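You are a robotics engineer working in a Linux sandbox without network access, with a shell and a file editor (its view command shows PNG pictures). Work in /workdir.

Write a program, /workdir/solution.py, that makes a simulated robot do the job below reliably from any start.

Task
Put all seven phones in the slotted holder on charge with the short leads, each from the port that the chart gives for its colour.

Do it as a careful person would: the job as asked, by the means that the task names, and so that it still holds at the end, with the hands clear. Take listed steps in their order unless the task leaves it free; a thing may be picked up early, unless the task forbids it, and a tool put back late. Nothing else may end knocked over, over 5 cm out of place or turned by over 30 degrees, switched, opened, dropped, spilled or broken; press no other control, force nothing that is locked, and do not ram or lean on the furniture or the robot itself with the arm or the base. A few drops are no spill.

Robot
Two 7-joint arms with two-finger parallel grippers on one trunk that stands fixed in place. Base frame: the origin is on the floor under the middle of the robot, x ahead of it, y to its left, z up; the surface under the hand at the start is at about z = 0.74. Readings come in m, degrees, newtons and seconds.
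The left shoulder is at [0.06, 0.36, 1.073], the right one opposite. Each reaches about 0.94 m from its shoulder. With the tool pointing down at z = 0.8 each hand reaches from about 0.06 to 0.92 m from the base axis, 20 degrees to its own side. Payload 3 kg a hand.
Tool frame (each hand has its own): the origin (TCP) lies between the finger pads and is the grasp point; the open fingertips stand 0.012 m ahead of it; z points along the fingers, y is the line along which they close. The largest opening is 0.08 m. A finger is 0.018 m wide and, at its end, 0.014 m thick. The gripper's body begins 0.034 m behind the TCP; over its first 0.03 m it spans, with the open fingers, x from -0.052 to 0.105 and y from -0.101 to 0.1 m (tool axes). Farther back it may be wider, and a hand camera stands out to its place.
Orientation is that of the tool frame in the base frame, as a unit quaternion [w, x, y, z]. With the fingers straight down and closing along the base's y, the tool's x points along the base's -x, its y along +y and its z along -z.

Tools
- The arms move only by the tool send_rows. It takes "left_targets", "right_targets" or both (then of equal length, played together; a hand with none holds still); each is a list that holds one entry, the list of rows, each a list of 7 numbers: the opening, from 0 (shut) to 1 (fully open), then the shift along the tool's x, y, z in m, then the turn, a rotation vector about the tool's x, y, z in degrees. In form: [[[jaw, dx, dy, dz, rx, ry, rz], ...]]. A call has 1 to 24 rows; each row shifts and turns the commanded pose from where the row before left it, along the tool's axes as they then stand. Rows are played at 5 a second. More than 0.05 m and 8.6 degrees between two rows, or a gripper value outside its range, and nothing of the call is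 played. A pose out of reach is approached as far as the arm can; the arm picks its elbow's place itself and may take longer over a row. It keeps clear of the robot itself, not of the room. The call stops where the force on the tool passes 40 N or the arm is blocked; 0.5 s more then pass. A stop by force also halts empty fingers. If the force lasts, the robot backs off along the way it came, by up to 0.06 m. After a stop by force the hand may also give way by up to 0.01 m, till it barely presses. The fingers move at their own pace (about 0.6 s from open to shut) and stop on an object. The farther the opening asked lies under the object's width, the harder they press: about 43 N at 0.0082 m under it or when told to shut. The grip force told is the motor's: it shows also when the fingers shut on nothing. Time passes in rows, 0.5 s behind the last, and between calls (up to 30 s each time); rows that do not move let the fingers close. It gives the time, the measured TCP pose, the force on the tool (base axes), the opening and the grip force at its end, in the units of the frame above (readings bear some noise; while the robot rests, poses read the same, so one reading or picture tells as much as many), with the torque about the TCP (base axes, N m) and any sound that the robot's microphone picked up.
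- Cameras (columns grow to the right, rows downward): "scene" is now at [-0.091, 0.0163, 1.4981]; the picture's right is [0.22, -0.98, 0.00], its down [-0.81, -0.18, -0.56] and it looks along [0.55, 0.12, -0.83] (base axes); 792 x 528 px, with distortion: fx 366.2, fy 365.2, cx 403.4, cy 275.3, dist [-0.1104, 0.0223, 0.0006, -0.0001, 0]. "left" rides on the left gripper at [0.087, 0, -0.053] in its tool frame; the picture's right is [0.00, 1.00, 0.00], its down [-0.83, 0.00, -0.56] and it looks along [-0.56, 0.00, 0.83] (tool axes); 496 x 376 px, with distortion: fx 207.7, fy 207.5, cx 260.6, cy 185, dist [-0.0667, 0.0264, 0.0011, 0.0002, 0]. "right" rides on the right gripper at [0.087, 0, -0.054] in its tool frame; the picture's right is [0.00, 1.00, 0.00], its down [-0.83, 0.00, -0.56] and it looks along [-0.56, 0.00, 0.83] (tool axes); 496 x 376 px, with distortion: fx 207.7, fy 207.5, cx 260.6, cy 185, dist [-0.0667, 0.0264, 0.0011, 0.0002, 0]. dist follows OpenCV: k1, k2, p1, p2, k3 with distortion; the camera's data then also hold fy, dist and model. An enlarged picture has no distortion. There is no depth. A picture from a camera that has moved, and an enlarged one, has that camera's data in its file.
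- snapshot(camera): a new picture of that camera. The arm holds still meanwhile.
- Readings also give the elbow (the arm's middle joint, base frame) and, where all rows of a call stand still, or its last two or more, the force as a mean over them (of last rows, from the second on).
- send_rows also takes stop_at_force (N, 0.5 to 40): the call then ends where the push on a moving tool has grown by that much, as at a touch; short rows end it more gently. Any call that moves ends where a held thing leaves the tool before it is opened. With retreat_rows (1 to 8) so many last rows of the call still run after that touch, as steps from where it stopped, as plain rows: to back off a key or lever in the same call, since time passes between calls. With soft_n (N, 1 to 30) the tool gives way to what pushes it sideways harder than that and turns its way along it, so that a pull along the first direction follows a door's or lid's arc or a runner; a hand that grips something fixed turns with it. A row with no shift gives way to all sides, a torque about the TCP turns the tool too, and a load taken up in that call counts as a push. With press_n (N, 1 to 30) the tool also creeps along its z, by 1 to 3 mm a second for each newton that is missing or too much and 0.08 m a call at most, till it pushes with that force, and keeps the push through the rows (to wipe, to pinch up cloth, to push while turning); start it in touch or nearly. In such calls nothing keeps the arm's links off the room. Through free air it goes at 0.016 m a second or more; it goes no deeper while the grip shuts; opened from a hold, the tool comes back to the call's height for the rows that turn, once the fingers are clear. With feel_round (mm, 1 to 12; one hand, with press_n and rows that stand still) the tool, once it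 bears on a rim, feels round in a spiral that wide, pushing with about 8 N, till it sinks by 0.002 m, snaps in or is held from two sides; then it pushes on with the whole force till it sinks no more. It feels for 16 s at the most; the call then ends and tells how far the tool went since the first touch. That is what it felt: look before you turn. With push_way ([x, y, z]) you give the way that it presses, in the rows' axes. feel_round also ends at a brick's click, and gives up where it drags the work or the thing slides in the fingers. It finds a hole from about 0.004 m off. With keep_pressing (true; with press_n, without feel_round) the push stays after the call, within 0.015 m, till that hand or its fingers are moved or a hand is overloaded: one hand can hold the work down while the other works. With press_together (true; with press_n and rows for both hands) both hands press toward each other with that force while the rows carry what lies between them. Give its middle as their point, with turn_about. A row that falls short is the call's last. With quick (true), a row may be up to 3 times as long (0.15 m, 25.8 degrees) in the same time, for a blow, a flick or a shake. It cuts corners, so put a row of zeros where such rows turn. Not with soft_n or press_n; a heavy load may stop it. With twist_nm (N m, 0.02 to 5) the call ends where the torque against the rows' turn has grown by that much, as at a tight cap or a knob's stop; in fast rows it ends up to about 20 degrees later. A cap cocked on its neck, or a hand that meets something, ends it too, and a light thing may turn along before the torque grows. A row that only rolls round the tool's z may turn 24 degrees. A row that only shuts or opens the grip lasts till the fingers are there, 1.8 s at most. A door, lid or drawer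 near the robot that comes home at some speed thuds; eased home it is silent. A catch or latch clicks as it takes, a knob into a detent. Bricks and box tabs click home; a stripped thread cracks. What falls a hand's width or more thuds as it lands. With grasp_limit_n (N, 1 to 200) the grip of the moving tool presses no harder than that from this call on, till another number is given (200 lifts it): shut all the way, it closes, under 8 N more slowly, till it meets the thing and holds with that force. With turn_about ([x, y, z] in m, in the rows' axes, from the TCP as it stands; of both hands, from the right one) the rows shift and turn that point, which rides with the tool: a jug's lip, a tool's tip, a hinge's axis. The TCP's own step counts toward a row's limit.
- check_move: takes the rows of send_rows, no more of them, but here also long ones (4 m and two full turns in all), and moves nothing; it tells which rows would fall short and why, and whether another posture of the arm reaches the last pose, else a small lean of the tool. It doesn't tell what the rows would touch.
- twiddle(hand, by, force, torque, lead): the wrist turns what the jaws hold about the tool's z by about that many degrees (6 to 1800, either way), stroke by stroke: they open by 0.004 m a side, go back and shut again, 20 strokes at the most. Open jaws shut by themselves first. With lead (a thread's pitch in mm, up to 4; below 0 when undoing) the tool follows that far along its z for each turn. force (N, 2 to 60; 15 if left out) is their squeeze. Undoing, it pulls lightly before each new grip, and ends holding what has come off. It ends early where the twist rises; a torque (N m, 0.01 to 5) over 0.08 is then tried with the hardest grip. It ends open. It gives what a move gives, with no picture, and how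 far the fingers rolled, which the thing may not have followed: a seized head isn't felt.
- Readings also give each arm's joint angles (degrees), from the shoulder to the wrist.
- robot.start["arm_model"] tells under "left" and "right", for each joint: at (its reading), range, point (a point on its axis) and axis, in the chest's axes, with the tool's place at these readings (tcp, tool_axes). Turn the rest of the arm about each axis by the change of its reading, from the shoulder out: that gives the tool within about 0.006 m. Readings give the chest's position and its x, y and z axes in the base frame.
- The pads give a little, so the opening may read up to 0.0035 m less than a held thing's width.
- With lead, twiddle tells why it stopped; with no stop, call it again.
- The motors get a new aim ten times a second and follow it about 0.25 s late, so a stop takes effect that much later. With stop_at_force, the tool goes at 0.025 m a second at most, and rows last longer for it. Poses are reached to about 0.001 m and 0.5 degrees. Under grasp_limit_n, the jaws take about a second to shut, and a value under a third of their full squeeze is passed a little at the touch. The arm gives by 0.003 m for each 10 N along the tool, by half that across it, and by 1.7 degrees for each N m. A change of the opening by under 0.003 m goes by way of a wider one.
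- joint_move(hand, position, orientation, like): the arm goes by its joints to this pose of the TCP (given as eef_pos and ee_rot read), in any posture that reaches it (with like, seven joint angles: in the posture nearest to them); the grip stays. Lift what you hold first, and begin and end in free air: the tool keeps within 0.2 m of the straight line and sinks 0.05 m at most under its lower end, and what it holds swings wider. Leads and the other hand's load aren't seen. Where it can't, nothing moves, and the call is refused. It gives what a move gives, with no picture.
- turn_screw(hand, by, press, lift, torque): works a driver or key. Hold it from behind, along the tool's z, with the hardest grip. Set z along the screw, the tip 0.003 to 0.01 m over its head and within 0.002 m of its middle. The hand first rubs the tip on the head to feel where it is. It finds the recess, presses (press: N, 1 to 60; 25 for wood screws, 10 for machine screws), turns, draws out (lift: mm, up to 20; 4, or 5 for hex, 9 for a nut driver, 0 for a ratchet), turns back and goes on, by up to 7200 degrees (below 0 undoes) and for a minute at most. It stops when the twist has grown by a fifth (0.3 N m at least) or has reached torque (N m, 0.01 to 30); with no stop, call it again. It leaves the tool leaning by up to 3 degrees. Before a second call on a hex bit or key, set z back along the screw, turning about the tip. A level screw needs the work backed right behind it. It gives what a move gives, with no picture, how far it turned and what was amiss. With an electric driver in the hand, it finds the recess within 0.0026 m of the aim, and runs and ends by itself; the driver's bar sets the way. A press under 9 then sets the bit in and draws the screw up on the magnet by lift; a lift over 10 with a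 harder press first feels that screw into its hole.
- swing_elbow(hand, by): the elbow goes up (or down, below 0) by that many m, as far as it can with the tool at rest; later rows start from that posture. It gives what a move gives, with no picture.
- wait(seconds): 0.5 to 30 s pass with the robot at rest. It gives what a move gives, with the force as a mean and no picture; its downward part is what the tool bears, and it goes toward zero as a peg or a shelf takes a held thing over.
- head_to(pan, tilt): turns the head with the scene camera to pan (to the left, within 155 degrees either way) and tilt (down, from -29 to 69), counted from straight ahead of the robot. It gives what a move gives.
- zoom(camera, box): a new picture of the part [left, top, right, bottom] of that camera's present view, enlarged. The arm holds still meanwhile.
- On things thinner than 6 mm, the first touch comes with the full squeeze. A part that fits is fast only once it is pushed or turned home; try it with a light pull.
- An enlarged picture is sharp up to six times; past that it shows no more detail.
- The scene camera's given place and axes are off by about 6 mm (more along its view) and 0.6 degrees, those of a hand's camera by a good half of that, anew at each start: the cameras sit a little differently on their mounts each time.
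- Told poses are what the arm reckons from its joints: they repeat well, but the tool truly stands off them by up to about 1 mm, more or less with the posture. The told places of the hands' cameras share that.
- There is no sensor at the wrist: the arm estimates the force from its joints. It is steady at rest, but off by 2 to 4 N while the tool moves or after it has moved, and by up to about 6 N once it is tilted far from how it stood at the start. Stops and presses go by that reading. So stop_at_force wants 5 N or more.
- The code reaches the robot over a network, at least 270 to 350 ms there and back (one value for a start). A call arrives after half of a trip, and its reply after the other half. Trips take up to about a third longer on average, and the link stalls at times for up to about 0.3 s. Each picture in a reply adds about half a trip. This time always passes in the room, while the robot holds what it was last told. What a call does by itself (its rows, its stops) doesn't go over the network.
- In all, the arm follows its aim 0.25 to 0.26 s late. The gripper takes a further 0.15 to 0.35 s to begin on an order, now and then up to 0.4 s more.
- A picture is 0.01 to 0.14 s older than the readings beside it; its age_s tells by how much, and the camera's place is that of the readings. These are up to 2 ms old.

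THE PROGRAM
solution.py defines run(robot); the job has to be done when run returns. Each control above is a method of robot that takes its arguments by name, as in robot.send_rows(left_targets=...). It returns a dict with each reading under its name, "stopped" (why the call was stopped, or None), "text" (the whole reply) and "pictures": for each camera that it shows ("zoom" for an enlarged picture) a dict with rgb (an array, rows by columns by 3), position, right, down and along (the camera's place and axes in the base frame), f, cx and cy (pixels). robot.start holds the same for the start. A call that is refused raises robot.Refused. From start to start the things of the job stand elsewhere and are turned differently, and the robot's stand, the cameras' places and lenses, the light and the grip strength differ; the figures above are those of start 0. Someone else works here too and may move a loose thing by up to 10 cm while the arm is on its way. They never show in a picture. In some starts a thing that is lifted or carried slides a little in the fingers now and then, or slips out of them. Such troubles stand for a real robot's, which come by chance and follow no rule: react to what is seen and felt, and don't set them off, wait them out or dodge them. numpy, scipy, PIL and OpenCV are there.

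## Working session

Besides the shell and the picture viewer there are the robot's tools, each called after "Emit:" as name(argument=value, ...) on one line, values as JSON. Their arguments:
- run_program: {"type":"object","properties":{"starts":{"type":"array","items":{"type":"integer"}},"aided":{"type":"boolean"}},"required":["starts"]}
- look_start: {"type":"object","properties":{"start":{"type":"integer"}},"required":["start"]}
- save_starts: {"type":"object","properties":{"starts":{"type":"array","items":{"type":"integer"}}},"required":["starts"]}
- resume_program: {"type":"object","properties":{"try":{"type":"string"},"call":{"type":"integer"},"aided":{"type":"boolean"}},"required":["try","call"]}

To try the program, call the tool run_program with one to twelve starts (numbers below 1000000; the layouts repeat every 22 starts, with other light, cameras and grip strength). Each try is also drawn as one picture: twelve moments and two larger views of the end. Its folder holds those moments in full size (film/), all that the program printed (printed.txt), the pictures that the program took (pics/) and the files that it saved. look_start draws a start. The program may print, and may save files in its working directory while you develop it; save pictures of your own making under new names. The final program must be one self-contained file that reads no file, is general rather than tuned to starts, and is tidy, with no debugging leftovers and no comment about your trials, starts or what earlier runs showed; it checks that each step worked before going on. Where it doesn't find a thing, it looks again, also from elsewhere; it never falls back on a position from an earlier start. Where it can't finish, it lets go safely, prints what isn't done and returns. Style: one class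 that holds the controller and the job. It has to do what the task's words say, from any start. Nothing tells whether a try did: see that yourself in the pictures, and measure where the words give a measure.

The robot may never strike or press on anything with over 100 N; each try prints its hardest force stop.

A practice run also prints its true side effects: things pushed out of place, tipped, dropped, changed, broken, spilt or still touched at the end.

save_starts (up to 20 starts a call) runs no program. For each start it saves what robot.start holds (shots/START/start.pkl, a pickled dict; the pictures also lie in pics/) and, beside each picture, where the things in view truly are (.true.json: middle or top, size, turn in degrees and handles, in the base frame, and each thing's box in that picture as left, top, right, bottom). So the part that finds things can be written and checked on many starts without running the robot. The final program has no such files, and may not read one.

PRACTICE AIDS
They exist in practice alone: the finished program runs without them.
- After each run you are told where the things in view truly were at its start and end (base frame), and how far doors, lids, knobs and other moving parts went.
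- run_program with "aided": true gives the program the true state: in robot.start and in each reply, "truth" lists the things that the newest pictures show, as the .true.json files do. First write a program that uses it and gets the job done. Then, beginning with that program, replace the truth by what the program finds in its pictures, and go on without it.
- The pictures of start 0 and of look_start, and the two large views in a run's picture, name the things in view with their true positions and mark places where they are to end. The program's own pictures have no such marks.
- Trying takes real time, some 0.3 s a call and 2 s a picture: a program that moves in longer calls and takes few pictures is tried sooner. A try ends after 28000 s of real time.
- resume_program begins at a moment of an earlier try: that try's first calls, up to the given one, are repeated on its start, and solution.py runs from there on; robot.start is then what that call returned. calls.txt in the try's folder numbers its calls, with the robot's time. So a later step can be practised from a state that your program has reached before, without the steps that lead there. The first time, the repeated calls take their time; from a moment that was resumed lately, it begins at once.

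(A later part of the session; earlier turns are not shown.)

Emit:
run_program(starts=[0,1,2,4,6,7,8,10,13,15], aided=true)

```text
start 0: the program ran to its end; ended at 819 s after 445 calls; force stops 0; side effects: none; picture: runs/024_start0/film.png
truly, at the start (base frame, m): short lead middle [0.355, 0.024, 0.742]; wide plug middle [0.347, 0.21, 0.744], turned 91.0 degrees; slim plug middle [0.363, -0.16, 0.743], turned 94.0 degrees; short lead middle [0.384, 0.09, 0.742]; wide plug middle [0.393, 0.276, 0.744], turned 86.0 degrees; slim plug middle [0.376, -0.093, 0.743], turned 88.0 degrees; short lead middle [0.402, 0.028, 0.742]; wide plug middle [0.407, 0.214, 0.744], turned 87.0 degrees; slim plug middle [0.396, -0.156, 0.743], turned 89.0 degrees; short lead middle [0.433, 0.086, 0.742]; wide plug middle [0.433, 0.272, 0.744], turned 88.0 degrees; slim plug middle [0.433, -0.098, 0.743], turned 93.0 degrees; short lead middle [0.458, 0.042, 0.742]; wide plug middle [0.458, 0.228, 0.744], turned 88.0 degrees; slim plug middle [0.458, -0.142, 0.743], turned 93.0 degrees; short lead middle [0.483, 0.086, 0.742]
truly, at the end (base frame, m): short lead middle [0.615, 0.059, 0.879]; wide plug middle [0.568, 0.141, 0.812], turned -90.0 degrees; slim plug middle [0.635, 0.065, 0.89], turned 89.0 degrees; short lead middle [0.605, 0.062, 0.875]; wide plug middle [0.568, 0.065, 0.812], turned -90.0 degrees; slim plug middle [0.634, -0.011, 0.89], turned 90.0 degrees; short lead middle [0.369, -0.013, 0.743]; wide plug middle [0.394, -0.148, 0.744], turned -60.0 degrees; slim plug middle [0.497, 0.057, 0.746], turned 23.0 degrees; short lead middle [0.606, -0.012, 0.876]; wide plug middle [0.568, -0.011, 0.812], turned -90.0 degrees; slim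 plug middle [0.635, -0.049, 0.89], turned 91.0 degrees; short lead middle [0.458, 0.042, 0.742]; wide plug middle [0.458, 0.228, 0.744], turned 90.0 degrees; slim plug middle [0.458, -0.142, 0.743], turned 92.0 degrees; short lead middle [0.482, 0.086, 0.742]
Trouble: injected wide2.
Trouble: injected whole 1.0.
Trouble: injected wide1.
real time 2196

start 1: the program ran to its end; ended at 1118 s after 647 calls; force stops 0; side effects: none; picture: runs/024_start1/film.png
truly, at the start (base frame, m): short lead middle [0.346, 0.062, 0.743]; wide plug middle [0.349, 0.242, 0.744], turned 116.0 degrees; slim plug middle [0.376, -0.117, 0.743], turned -14.0 degrees; short lead middle [0.382, 0.148, 0.743]; wide plug middle [0.371, 0.333, 0.744], turned 99.0 degrees; slim plug middle [0.387, -0.035, 0.743], turned 88.0 degrees; short lead middle [0.366, 0.083, 0.744]; wide plug middle [0.342, 0.256, 0.752], turned 149.0 degrees; slim plug middle [0.336, -0.096, 0.743], turned 50.0 degrees; short lead middle [0.42, 0.138, 0.742]; wide plug middle [0.409, 0.324, 0.744], turned 94.0 degrees; slim plug middle [0.431, -0.045, 0.743], turned 125.0 degrees; short lead middle [0.458, 0.092, 0.742]; wide plug middle [0.458, 0.278, 0.744], turned 88.0 degrees; slim plug middle [0.458, -0.092, 0.743], turned 93.0 degrees; short lead middle [0.501, 0.148, 0.742]
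truly, at the end (base frame, m): short lead middle [0.648, 0.176, 0.903]; wide plug middle [0.568, 0.191, 0.812], turned -90.0 degrees; slim plug middle [0.634, 0.115, 0.89], turned 91.0 degrees; short lead middle [0.618, 0.075, 0.895]; wide plug middle [0.568, 0.077, 0.812], turned 89.0 degrees; slim plug middle [0.633, 0.153, 0.89], turned 89.0 degrees; short lead middle [0.625, 0.229, 0.88]; wide plug middle [0.568, 0.153, 0.812], turned -90.0 degrees; slim plug middle [0.634, 0.229, 0.89], turned 90.0 degrees; short lead middle [0.42, 0.138, 0.742]; wide plug middle [0.409, 0.324, 0.744], turned 97.0 degrees; slim plug middle [0.431, -0.046, 0.743], turned 93.0 degrees; short lead middle [0.458, 0.092, 0.742]; wide plug middle [0.458, 0.278, 0.744], turned 89.0 degrees; slim plug middle [0.458, -0.092, 0.743], turned 91.0 degrees; short lead middle [0.501, 0.148, 0.742]
Trouble: injected whole 0.6.
Trouble: the hanging wide plug could not be taken.
Trouble: a move was refused: it found no way there; nothing moved.
Trouble: injected slim1.
Trouble: the hanging slim plug could not be taken.
Trouble: injected wide2.
real time 2921

start 2: the program ran to its end; ended at 775 s after 430 calls; force stops 0; side effects: none; picture: runs/024_start2/film.png
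truly, at the start (base frame, m): short lead middle [0.353, -0.129, 0.742]; wide plug middle [0.349, 0.057, 0.744], turned 89.0 degrees; slim plug middle [0.357, -0.312, 0.743], turned 92.0 degrees; short lead middle [0.367, -0.068, 0.742]; wide plug middle [0.359, 0.117, 0.744], turned 91.0 degrees; slim plug middle [0.375, -0.252, 0.743], turned 94.0 degrees; short lead middle [0.408, -0.108, 0.742]; wide plug middle [0.408, 0.078, 0.744], turned 88.0 degrees; slim plug middle [0.408, -0.292, 0.743], turned 93.0 degrees; short lead middle [0.433, -0.064, 0.742]; wide plug middle [0.433, 0.122, 0.744], turned 88.0 degrees; slim plug middle [0.433, -0.248, 0.743], turned 93.0 degrees; short lead middle [0.461, -0.123, 0.742]; wide plug middle [0.459, 0.063, 0.744], turned 89.0 degrees; slim plug middle [0.464, -0.306, 0.743], turned 92.0 degrees; short lead middle [0.48, -0.057, 0.742]
truly, at the end (base frame, m): short lead middle [0.604, -0.135, 0.871]; wide plug middle [0.568, -0.161, 0.812], turned -90.0 degrees; slim plug middle [0.634, -0.199, 0.89], turned 91.0 degrees; short lead middle [0.601, 0.007, 0.876]; wide plug middle [0.568, -0.047, 0.812], turned 90.0 degrees; slim plug middle [0.634, 0.029, 0.89], turned -90.0 degrees; short lead middle [0.649, 0.034, 0.883]; wide plug middle [0.568, 0.029, 0.812], turned -90.0 degrees; slim plug middle [0.634, -0.009, 0.89], turned 90.0 degrees; short lead middle [0.433, -0.064, 0.742]; wide plug middle [0.433, 0.122, 0.744], turned 53.0 degrees; slim plug middle [0.433, -0.248, 0.743], turned 93.0 degrees; short lead middle [0.461, -0.123, 0.742]; wide plug middle [0.459, 0.063, 0.744], turned 89.0 degrees; slim plug middle [0.464, -0.306, 0.743], turned 91.0 degrees; short lead middle [0.48, -0.058, 0.742]
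Trouble: injected whole 1.0.
Trouble: injected slim1.
Trouble: the wide plug is not in the fingers (0.0 m).
real time 2032

start 4: the program ran to its end; ended at 1350 s after 739 calls; force stops 1, the hardest at 40 N; side effects: none; picture: runs/024_start4/film.png
truly, at the start (base frame, m): short lead middle [0.345, 0.073, 0.742]; wide plug middle [0.344, 0.259, 0.744], turned 89.0 degrees; slim plug middle [0.346, -0.111, 0.743], turned 91.0 degrees; short lead middle [0.383, 0.086, 0.742]; wide plug middle [0.383, 0.272, 0.744], turned 88.0 degrees; slim plug middle [0.383, -0.098, 0.743], turned 93.0 degrees; short lead middle [0.408, 0.042, 0.742]; wide plug middle [0.408, 0.228, 0.744], turned 88.0 degrees; slim plug middle [0.408, -0.142, 0.743], turned 93.0 degrees; short lead middle [0.444, 0.1, 0.742]; wide plug middle [0.446, 0.285, 0.744], turned 88.0 degrees; slim plug middle [0.442, -0.084, 0.743], turned 116.0 degrees; short lead middle [0.463, 0.015, 0.742]; wide plug middle [0.457, 0.2, 0.744], turned 94.0 degrees; slim plug middle [0.474, -0.169, 0.743], turned 92.0 degrees; short lead middle [0.483, 0.086, 0.742]
truly, at the end (base frame, m): short lead middle [0.65, 0.186, 0.874]; wide plug middle [0.568, 0.179, 0.812], turned -90.0 degrees; slim plug middle [0.634, 0.141, 0.89], turned 91.0 degrees; short lead middle [0.599, 0.118, 0.866]; wide plug middle [0.568, 0.141, 0.812], turned -90.0 degrees; slim plug middle [0.634, 0.065, 0.89], turned 90.0 degrees; short lead middle [0.608, -0.014, 0.854]; wide plug middle [0.568, -0.011, 0.812], turned 90.0 degrees; slim plug middle [0.634, -0.049, 0.89], turned 89.0 degrees; short lead middle [0.444, 0.1, 0.742]; wide plug middle [0.446, 0.285, 0.744], turned 88.0 degrees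; slim plug middle [0.442, -0.084, 0.743], turned 77.0 degrees; short lead middle [0.463, 0.015, 0.742]; wide plug middle [0.457, 0.2, 0.744], turned 93.0 degrees; slim plug middle [0.474, -0.169, 0.743], turned 88.0 degrees; short lead middle [0.483, 0.086, 0.742]
Trouble: injected slim1.
Trouble: injected whole 0.6.
Trouble: the wide plug is not in the fingers (0.0 m).
Trouble: the hanging wide plug could not be taken.
Trouble: the hanging slim plug could not be taken.
Trouble: the hanging wide plug could not be taken.
real time 3236

start 6: the program ran to its end; ended at 1215 s after 671 calls; force stops 0; side effects: none; picture: runs/024_start6/film.png
truly, at the start (base frame, m): short lead middle [0.449, -0.002, 0.742]; wide plug middle [0.455, 0.184, 0.744], turned 86.0 degrees; slim plug middle [0.443, -0.186, 0.743], turned 89.0 degrees; short lead middle [0.483, -0.014, 0.742]; wide plug middle [0.483, 0.172, 0.744], turned 88.0 degrees; slim plug middle [0.483, -0.198, 0.743], turned 93.0 degrees; short lead middle [0.497, -0.065, 0.742]; wide plug middle [0.495, 0.121, 0.744], turned 89.0 degrees; slim plug middle [0.499, -0.248, 0.743], turned 92.0 degrees; short lead middle [0.533, -0.014, 0.742]; wide plug middle [0.533, 0.172, 0.744], turned 88.0 degrees; slim plug middle [0.533, -0.198, 0.743], turned 93.0 degrees; short lead middle [0.549, -0.078, 0.742]; wide plug middle [0.548, 0.108, 0.744], turned 88.0 degrees; slim plug middle [0.55, -0.262, 0.743], turned 91.0 degrees; short lead middle [0.574, -0.001, 0.742]
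truly, at the end (base frame, m): short lead middle [0.541, -0.066, 0.745]; wide plug middle [0.608, -0.065, 0.751], turned 45.0 degrees; slim plug middle [0.597, -0.199, 0.748], turned -136.0 degrees; short lead middle [0.717, 0.087, 0.876]; wide plug middle [0.667, 0.003, 0.813], turned -90.0 degrees; slim plug middle [0.734, 0.079, 0.89], turned 91.0 degrees; short lead middle [0.471, -0.142, 0.769]; wide plug middle [0.45, -0.015, 0.745], turned 166.0 degrees; slim plug middle [0.475, -0.212, 0.748], turned 91.0 degrees; short lead middle [0.755, -0.054, 0.881]; wide plug middle [0.668, -0.073, 0.812], turned 90.0 degrees; slim plug middle [0.734, 0.003, 0.89], turned -90.0 degrees; short lead middle [0.555, -0.078, 0.742]; wide plug middle [0.548, 0.108, 0.744], turned 89.0 degrees; slim plug middle [0.55, -0.261, 0.743], turned 173.0 degrees; short lead middle [0.574, -0.001, 0.742]
Trouble: injected whole 0.6.
Trouble: injected wide2.
Trouble: the hanging wide plug could not be taken.
Trouble: the hanging slim plug could not be taken.
Trouble: the hanging slim plug could not be taken.
Trouble: injected whole 0.3.
Trouble: a move ended early: out of reach.
Trouble: a move ended early: out of reach.
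Trouble: a move ended early: out of reach.
Trouble: a move ended early: out of reach.
Trouble: a move ended early: out of reach.
Trouble: a move ended early: out of reach.
Trouble: a move ended early: out of reach.
Not done: port 6 is not linked with its phone.
real time 3080

start 7: the program ran to its end; ended at 1245 s after 729 calls; force stops 0; side effects: none; picture: runs/024_start7/film.png
truly, at the start (base frame, m): short lead middle [0.344, 0.039, 0.742]; wide plug middle [0.354, 0.225, 0.744], turned 85.0 degrees; slim plug middle [0.334, -0.144, 0.743], turned 88.0 degrees; short lead middle [0.383, 0.086, 0.742]; wide plug middle [0.383, 0.272, 0.744], turned 88.0 degrees; slim plug middle [0.383, -0.098, 0.743], turned 93.0 degrees; short lead middle [0.407, 0.022, 0.742]; wide plug middle [0.406, 0.208, 0.744], turned 88.0 degrees; slim plug middle [0.408, -0.162, 0.743], turned 91.0 degrees; short lead middle [0.425, 0.088, 0.742]; wide plug middle [0.422, 0.274, 0.744], turned 89.0 degrees; slim plug middle [0.427, -0.096, 0.743], turned 92.0 degrees; short lead middle [0.456, 0.039, 0.742]; wide plug middle [0.454, 0.225, 0.744], turned 89.0 degrees; slim plug middle [0.458, -0.145, 0.743], turned 92.0 degrees; short lead middle [0.483, 0.086, 0.742]
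truly, at the end (base frame, m): short lead middle [0.505, -0.008, 0.788]; wide plug middle [0.593, 0.064, 0.815], turned -178.0 degrees; slim plug middle [0.409, -0.096, 0.743], turned -93.0 degrees; short lead middle [0.623, 0.027, 0.889]; wide plug middle [0.568, -0.011, 0.812], turned -90.0 degrees; slim plug middle [0.635, -0.048, 0.89], turned 91.0 degrees; short lead middle [0.605, 0.057, 0.866]; wide plug middle [0.568, 0.065, 0.812], turned -89.0 degrees; slim plug middle [0.634, -0.011, 0.89], turned 91.0 degrees; short lead middle [0.586, 0.017, 0.865]; wide plug middle [0.568, -0.049, 0.812], turned -90.0 degrees; slim plug middle [0.634, 0.027, 0.89], turned 91.0 degrees; short lead middle [0.46, 0.039, 0.742]; wide plug middle [0.455, 0.225, 0.744], turned 84.0 degrees; slim plug middle [0.458, -0.145, 0.743], turned 152.0 degrees; short lead middle [0.48, 0.086, 0.742]
Trouble: injected wide2.
Trouble: injected whole 1.0.
Trouble: the right arm finds no way.
Trouble: injected whole 0.6.
Trouble: the hanging wide plug could not be taken.
real time 3232

start 8: the program ran to its end; ended at 733 s after 419 calls; force stops 1, the hardest at 40 N; side effects: none; picture: runs/024_start8/film.png
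truly, at the start (base frame, m): short lead middle [0.358, 0.022, 0.742]; wide plug middle [0.359, 0.208, 0.744], turned 88.0 degrees; slim plug middle [0.358, -0.161, 0.743], turned 91.0 degrees; short lead middle [0.383, 0.086, 0.742]; wide plug middle [0.383, 0.272, 0.744], turned 88.0 degrees; slim plug middle [0.383, -0.098, 0.743], turned 93.0 degrees; short lead middle [0.397, 0.021, 0.742]; wide plug middle [0.406, 0.207, 0.744], turned 85.0 degrees; slim plug middle [0.388, -0.163, 0.743], turned 88.0 degrees; short lead middle [0.433, 0.086, 0.742]; wide plug middle [0.433, 0.272, 0.744], turned 88.0 degrees; slim plug middle [0.433, -0.098, 0.743], turned 93.0 degrees; short lead middle [0.46, 0.021, 0.742]; wide plug middle [0.455, 0.207, 0.744], turned 90.0 degrees; slim plug middle [0.465, -0.163, 0.743], turned 93.0 degrees; short lead middle [0.471, 0.079, 0.742]
truly, at the end (base frame, m): short lead middle [0.386, 0.1, 0.744]; wide plug middle [0.485, 0.235, 0.746], turned 25.0 degrees; slim plug middle [0.37, -0.076, 0.743], turned 157.0 degrees; short lead middle [0.642, 0.063, 0.897]; wide plug middle [0.568, 0.065, 0.812], turned -90.0 degrees; slim plug middle [0.635, -0.01, 0.89], turned 91.0 degrees; short lead middle [0.61, 0.008, 0.868]; wide plug middle [0.568, -0.011, 0.812], turned -90.0 degrees; slim plug middle [0.635, -0.049, 0.89], turned 90.0 degrees; short lead middle [0.647, 0.165, 0.914]; wide plug middle [0.568, 0.179, 0.812], turned -90.0 degrees; slim plug middle [0.635, 0.141, 0.89], turned 91.0 degrees; short lead middle [0.461, 0.021, 0.742]; wide plug middle [0.455, 0.207, 0.744], turned 5.0 degrees; slim plug middle [0.465, -0.163, 0.743], turned 95.0 degrees; short lead middle [0.471, 0.079, 0.742]
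Trouble: injected slim1.
Trouble: a move was refused: it found no way there; nothing moved.
Trouble: injected wide2.
Trouble: injected whole 0.6.
real time 1937

start 10: the program ran to its end; ended at 783 s after 439 calls; force stops 0; side effects: none; picture: runs/024_start10/film.png
truly, at the start (base frame, m): short lead middle [0.491, -0.055, 0.742]; wide plug middle [0.486, 0.131, 0.744], turned 90.0 degrees; slim plug middle [0.495, -0.238, 0.743], turned 92.0 degrees; short lead middle [0.527, -0.004, 0.742]; wide plug middle [0.521, 0.182, 0.744], turned 90.0 degrees; slim plug middle [0.533, -0.187, 0.743], turned 93.0 degrees; short lead middle [0.564, -0.066, 0.742]; wide plug middle [0.555, 0.119, 0.744], turned 91.0 degrees; slim plug middle [0.574, -0.25, 0.743], turned 94.0 degrees; short lead middle [0.574, -0.009, 0.742]; wide plug middle [0.564, 0.177, 0.744], turned 91.0 degrees; slim plug middle [0.584, -0.193, 0.743], turned 94.0 degrees; short lead middle [0.608, -0.058, 0.742]; wide plug middle [0.608, 0.128, 0.744], turned 88.0 degrees; slim plug middle [0.608, -0.242, 0.743], turned 93.0 degrees; short lead middle [0.633, -0.014, 0.742]
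truly, at the end (base frame, m): short lead middle [0.8, 0.077, 0.859]; wide plug middle [0.718, 0.08, 0.812], turned -90.0 degrees; slim plug middle [0.784, 0.041, 0.89], turned 90.0 degrees; short lead middle [0.79, -0.066, 0.879]; wide plug middle [0.718, -0.073, 0.812], turned -90.0 degrees; slim plug middle [0.783, 0.003, 0.891], turned 90.0 degrees; short lead middle [0.758, 0.033, 0.871]; wide plug middle [0.718, 0.041, 0.812], turned -90.0 degrees; slim plug middle [0.785, -0.035, 0.89], turned 91.0 degrees; short lead middle [0.585, -0.009, 0.742]; wide plug middle [0.577, 0.176, 0.744], turned 91.0 degrees; slim plug middle [0.584, -0.192, 0.743], turned 136.0 degrees; short lead middle [0.609, -0.058, 0.742]; wide plug middle [0.613, 0.128, 0.744], turned 93.0 degrees; slim plug middle [0.608, -0.241, 0.743], turned 93.0 degrees; short lead middle [0.633, -0.014, 0.742]
Trouble: injected wide2.
Trouble: injected whole 1.0.
Trouble: injected slim2.
real time 2072

start 13: the program ran to its end; ended at 727 s after 394 calls; force stops 0; side effects: none; picture: runs/024_start13/film.png
truly, at the start (base frame, m): short lead middle [0.486, 0.063, 0.742]; wide plug middle [0.486, 0.248, 0.744], turned 88.0 degrees; slim plug middle [0.486, -0.121, 0.743], turned 91.0 degrees; short lead middle [0.52, 0.074, 0.742]; wide plug middle [0.519, 0.26, 0.744], turned 89.0 degrees; slim plug middle [0.521, -0.11, 0.743], turned 91.0 degrees; short lead middle [0.556, 0.031, 0.742]; wide plug middle [0.558, 0.217, 0.744], turned 88.0 degrees; slim plug middle [0.554, -0.153, 0.743], turned 91.0 degrees; short lead middle [0.582, 0.1, 0.742]; wide plug middle [0.578, 0.285, 0.744], turned 90.0 degrees; slim plug middle [0.586, -0.084, 0.743], turned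 92.0 degrees; short lead middle [0.606, 0.036, 0.742]; wide plug middle [0.598, 0.222, 0.744], turned 91.0 degrees; slim plug middle [0.615, -0.147, 0.743], turned 94.0 degrees; short lead middle [0.633, 0.086, 0.742]
truly, at the end (base frame, m): short lead middle [0.793, 0.035, 0.86]; wide plug middle [0.718, 0.065, 0.812], turned -89.0 degrees; slim plug middle [0.785, -0.011, 0.89], turned 90.0 degrees; short lead middle [0.753, 0.105, 0.875]; wide plug middle [0.718, 0.027, 0.812], turned -90.0 degrees; slim plug middle [0.784, 0.103, 0.89], turned 91.0 degrees; short lead middle [0.556, 0.031, 0.742]; wide plug middle [0.555, 0.217, 0.744], turned 87.0 degrees; slim plug middle [0.554, -0.153, 0.743], turned 88.0 degrees; short lead middle [0.793, 0.008, 0.882]; wide plug middle [0.718, -0.011, 0.812], turned -90.0 degrees; slim plug middle [0.784, -0.049, 0.89], turned 91.0 degrees; short lead middle [0.607, 0.036, 0.742]; wide plug middle [0.599, 0.222, 0.744], turned 99.0 degrees; slim plug middle [0.615, -0.147, 0.743], turned 94.0 degrees; short lead middle [0.634, 0.085, 0.742]
Trouble: injected wide2.
Trouble: the left arm finds no way.
Trouble: injected whole 0.6.
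Trouble: injected wide1.
real time 1936

start 15: the program ran to its end; ended at 980 s after 538 calls; force stops 0; side effects: none; picture: runs/024_start15/film.png
truly, at the start (base frame, m): short lead middle [0.341, 0.074, 0.742]; wide plug middle [0.339, 0.26, 0.744], turned 89.0 degrees; slim plug middle [0.344, -0.11, 0.743], turned 92.0 degrees; short lead middle [0.372, 0.126, 0.742]; wide plug middle [0.373, 0.312, 0.744], turned 88.0 degrees; slim plug middle [0.371, -0.057, 0.743], turned 91.0 degrees; short lead middle [0.405, 0.102, 0.742]; wide plug middle [0.404, 0.288, 0.744], turned 88.0 degrees; slim plug middle [0.406, -0.082, 0.743], turned 91.0 degrees; short lead middle [0.433, 0.136, 0.742]; wide plug middle [0.433, 0.322, 0.744], turned 88.0 degrees; slim plug middle [0.433, -0.048, 0.743], turned 93.0 degrees; short lead middle [0.459, 0.087, 0.742]; wide plug middle [0.453, 0.273, 0.744], turned 90.0 degrees; slim plug middle [0.464, -0.097, 0.743], turned 93.0 degrees; short lead middle [0.483, 0.136, 0.742]
truly, at the end (base frame, m): short lead middle [0.415, 0.006, 0.743]; wide plug middle [0.361, 0.182, 0.744], turned -112.0 degrees; slim plug middle [0.455, -0.173, 0.752], turned 110.0 degrees; short lead middle [0.598, 0.168, 0.868]; wide plug middle [0.568, 0.191, 0.812], turned -90.0 degrees; slim plug middle [0.635, 0.115, 0.89], turned 91.0 degrees; short lead middle [0.411, 0.298, 0.744]; wide plug middle [0.455, 0.458, 0.745], turned -145.0 degrees; slim plug middle [0.336, 0.192, 0.748], turned 48.0 degrees; short lead middle [0.432, 0.138, 0.742]; wide plug middle [0.438, 0.324, 0.744], turned -95.0 degrees; slim plug middle [0.433, -0.046, 0.743], turned -1.0 degrees; short lead middle [0.601, 0.092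, 0.867]; wide plug middle [0.568, 0.115, 0.812], turned -90.0 degrees; slim plug middle [0.635, 0.039, 0.89], turned 92.0 degrees; short lead middle [0.654, 0.231, 0.876]
Trouble: the slim plug is not in the fingers (0.0 m).
Trouble: the wide plug is not in the fingers (0.0 m).
Trouble: a move ended early: out of reach.
Trouble: a move ended early: out of reach.
Trouble: the fingers do not feel a wide plug (0.0 m).
Trouble: injected whole 0.3.
Trouble: injected slim2.
real time 2619
```

```bash
cd /workdir; grep -h "gripped" runs/024_start*/log.txt | awk '{print $4,$(NF-2),$NF}' | sort -k3,3n -k2,2n | awk '$3>5||$3<-5||$2!=0' | tr '\n' ';'; echo; grep -H "40 N" runs/024_start*/moves.txt | cut -c1-200; for s in 6; do echo == $s; grep -vE "slots|truth|bring|like off|inspect|touch|felt" runs/024_start$s/log.txt | sed -n '/wide2/,$p' | cut -c1-125 | awk '/hang/{n++; if(n%3)next}1' | tail -75; done
```

```text
0.0108 -21 -32;0.0147 -21 -32;0.0108 -0 -32;0.0109 -0 -32;0.0072 14 -32;0.0143 14 -32;0.0149 14 -32;0.015 -35 -24;0.0152 -35 -24;0.0112 -21 -24;0.0105 -0 -24;0.0075 14 -24;0.0149 14 -24;0.011 -0 8;0.0152 -35 24;0.0105 -21 24;0.011 -21 24;0.0 -0 24;0.0108 -0 24;0.0109 -0 24;0.0112 -0 24;0.0146 -0 24;0.0109 14 24;0.0149 14 24;0.0152 14 24;0.015 -35 32;0.015 -21 32;0.0148 -0 32;0.015 -0 32;0.0106 14 32;0.011 14 32;0.0112 14 32;0.0112 14 32;
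runs/024_start4/moves.txt:41 79.1 send_ r n15 p[0.348, -0.11, 0.754] q[-1, 26, 33, 156, 2, 2, -95] F[0.4, 0.9, 1.1] w0.0436 stopped in row 9 (right hand): the force on the tool passed its limit at 40 
runs/024_start8/moves.txt:14 21.7 send_ l n24 p[0.555, 0.085, 0.817] q[34, 27, -10, 128, -68, 7, 94] F[0.9, -0.6, -1.2] w0.0040 stopped in row 16 (left hand): the force on the tool passed its limit at
== 6
  587 #325 choose 1.35 {'lw': 1.65, 'ls': 1.4, 'rw': 1.4, 'rs': 1.65}
  587 #325 pick left slim [-243 85 3.7] head -70 pitch 0 roll -2
  609 #331   fit 0.97 top 0.98 [-243 85 3.1] head -68 pitch -0 roll 0 crowd 0.48
  614 #334   gripped 0.0109 [-0.2 -0.1  0.2] lean -0 yaw -0
  616 #335 step 5 [] {'l': ('slim', False)}
  637 #349   hang right wide 0.40 [80. 38.  2.] [41.8 17.4 15.1] tilt [ -3. -26.] twist 37
  648 #357   shift holder (0.05025965067801381, 42.08805905203818) 0.02
  658 #362   hang right wide 0.77 [74. 79. 80.] [10.2  1.  -0.8] tilt [ 18. -24.] twist 2
  672 #369   taken 0.0073 kink -26
  672 #369 step 5 [] {'l': ('slim', False), 'r': ('wide', False)}
  688 #380   hang left slim 0.43 [75. 43.  9.] [46.1 14.  -1.5] tilt [21. -3.] twist -28
  703 #392   hang left slim 0.41 [72. 42.  9.] [46.3 14.  -1.7] tilt [21. -2.] twist -26
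  733 #410 PLAN whole (-24, -35)
  733 #410 step 6 [] {}
  733 #413 choose 1.55 {'lw': 1.42, 'ls': 1.65, 'rw': 1.65, 'rs': 1.42}
  733 #413 pick left wide [-196 -198 3.7] head -38 pitch -1 roll -1
  755 #419   fit 0.97 top 0.99 [-196 -200 3.7] head -38 pitch 0 roll 1 crowd 0.00
  761 #422   gripped 0.0152 [-0.1  0.4  0. ] lean -35 yaw 24
  763 #423 step 6 [] {'l': ('wide', False)}
  764 #424 INJECT whole 0.3 left
  764 #425 HEARD ['heard: thud']
  769 #427 TROUBLE advance injected whole 0.3
  783 #434 step 6 [] {}
  783 #437 choose 1.53 {'lw': 1.42, 'ls': 1.65, 'rw': 1.65, 'rs': 1.42}
  783 #437 pick left wide [-147 -232 3.6] head -40 pitch -1 roll -0
  808 #444   fit 0.96 top 0.98 [-147 -233 3.6] head -41 pitch 1 roll 2 crowd 0.00
  813 #447   gripped 0.0152 [-0.3 -0.   0.2] lean -0 yaw -0
  815 #448 step 6 [] {'l': ('wide', False)}
  826 #454   hang right slim 0.80 [92. 91. 60.] [-9.1 28.9 26.3] tilt [ 1. 24.] twist -44
  831 #458   shift holder (0.07937477308980312, 46.34405529192525) -0.028
  836 #459 TROUBLE advance a move ended early: out of reach
  839 #464   DRIFT right 39 [ 12.  -6.  10. 137.  35.  45. -93.] [-26.  -9.  48. 136.  42.  48. -97.] step 5 q6 39
  844 #465 step 6 [] {'l': ('wide', False)}
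  859 #475   hang right slim 0.81 [93. 93. 62.] [-5.2 20.9 24.3] tilt [-0. 23.] twist -47
  859 #475   shift holder (0.07322498052731695, 49.83594899246923) -0.037
  864 #476 TROUBLE advance a move ended early: out of reach
  867 #481   DRIFT right 38 [ 13.  -6.   9. 137.  35.  45. -92.] [-25.  -9.  46. 136.  41.  48. -96.] step 5 q6 39
  873 #482 step 6 [] {'l': ('wide', False)}
  887 #492   shift holder (0.06812282353604823, 46.71228976763495) -0.034
  893 #493 TROUBLE advance a move ended early: out of reach
  895 #498   DRIFT right 37 [ 14.  -6.   8. 137.  35.  45. -92.] [-24.  -9.  45. 136.  41.  48. -96.] step 5 q6 39
  915 #506 PLAN None (32, 14)
  915 #506 step 5 [] {}
  915 #509 choose 1.57 {'lw': 1.65, 'ls': 1.4, 'rw': 1.4, 'rs': 1.65}
  915 #509 pick right wide [-135 217 3.5] head 88 pitch -2 roll 2
  940 #516   fit 0.97 top 0.98 [-135 217 4.2] head 90 pitch 1 roll -1 crowd 0.00
  946 #519   gripped 0.0149 [-0.2 -0.3  0.7] lean 14 yaw -32
  948 #520 step 5 [] {'r': ('wide', False)}
  958 #526   hang left slim 0.70 [65. 62. 87.] [-0.4 -7.4  1.3] tilt [ 1. -2.] twist 6
  971 #533   taken 0.0059 kink 2
  971 #533 step 5 [] {'r': ('wide', False), 'l': ('slim', True)}
  988 #544   hang right wide 0.80 [73. 85. 84.] [3.2 4.3 4.5] tilt [3. 4.] twist 5
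  996 #547   taken 0.0073 kink 4
  996 #547 step 5 [] {'l': ('slim', True), 'r': ('wide', True)}
 1023 #563 step 5 ['slim'] {'r': ('wide', True)}
 1060 #583 PLAN None (24, -21)
 1060 #583 step 6 [] {}
 1060 #586 choose 1.35 {'lw': 1.42, 'ls': 1.65, 'rw': 1.65, 'rs': 1.42}
 1060 #586 pick right slim [-239 23 4.9] head -149 pitch -4 roll 42
 1074 #591   fit 0.96 top 0.96 [-238 22 3.8] head -146 pitch -7 roll -3 crowd 0.00
 1079 #594   gripped 0.0112 [-0.1  0.2  0. ] lean -21 yaw -24
 1082 #595 step 6 [] {'r': ('slim', False)}
 1099 #605   shift holder (0.06525204840243289, 65.65624235317011) -0.062
 1105 #606 TROUBLE advance a move ended early: out of reach
 1113 #612 step 6 [] {'r': ('slim', False)}
 1123 #618   hang left wide 0.77 [69. 85. 86.] [ 7.5 -4.8 22. ] tilt [ 6. 19.] twist -61
 1128 #622   shift holder (0.0649203474254028, 64.69645539273606) -0.063
 1134 #623 TROUBLE advance a move ended early: out of reach
 1142 #629 step 6 [] {'r': ('slim', False)}
 1156 #639   hang left wide 0.75 [65. 85. 85.] [ 7.5 -4.8 22.1] tilt [ 6. 19.] twist -62
 1156 #639   shift holder (0.06515509849460015, 64.97282551223384) -0.063
 1162 #640 TROUBLE advance a move ended early: out of reach
 1170 #646 step 6 [] {'r': ('slim', False)}
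 1185 #656   shift holder (0.06490881270307365, 64.84188359710835) -0.063
 1191 #657 TROUBLE advance a move ended early: out of reach
```

```bash
cd /workdir; ls; cat mk.sh; wc -l src/*.py dev.py test_fault.py
```

```text
__pycache__
at.py
ba0.pkl
base.py
base2.py
cal.pkl
dev.py
dev_data.py
dv.py
e1.py
ed.py
exp1.py
geo.py
hv.py
insp.pkl
keep_019.py
keep_022.py
kin.py
kv.py
lg.py
main.py
mk.sh
mont.py
p1.py
p2.py
p3.py
p4.py
p5.py
p6.py
pics
pk.py
runs
shots
solution.py
src
src_old1
src_old2
start0
sv.py
t1.py
t10.py
t11.py
t12.py
t13.py
t14.py
t15.py
t16.py
t17.py
t18.py
t19.py
t2.py
t20.py
t21.py
t22.py
t23.py
t24.py
t25.py
t26.py
t27.py
t28.py
t28k.py
t29.py
t3.py
t30.py
t31.py
t31p.py
t32.py
t33.py
t34.py
t35.py
t36.py
t37.py
t38.py
t39.py
t4.py
t40.py
t41.py
t42.py
t43.py
t44.py
t5.py
t6.py
t7.py
t8.py
t9.py
test_fault.py
test_pick.py
tile.py
viz
#!/bin/bash
cd /workdir; cat src/*.py > main.py; cat main.py $@ > solution.py; python3 -m py_compile solution.py && wc -l solution.py
  213 src/a_head.py
  342 src/b_plug.py
  283 src/c_robot.py
  214 src/d_station.py
  580 src/e_leads.py
    4 src/z_run.py
   52 dev.py
   51 test_fault.py
 1739 total
```

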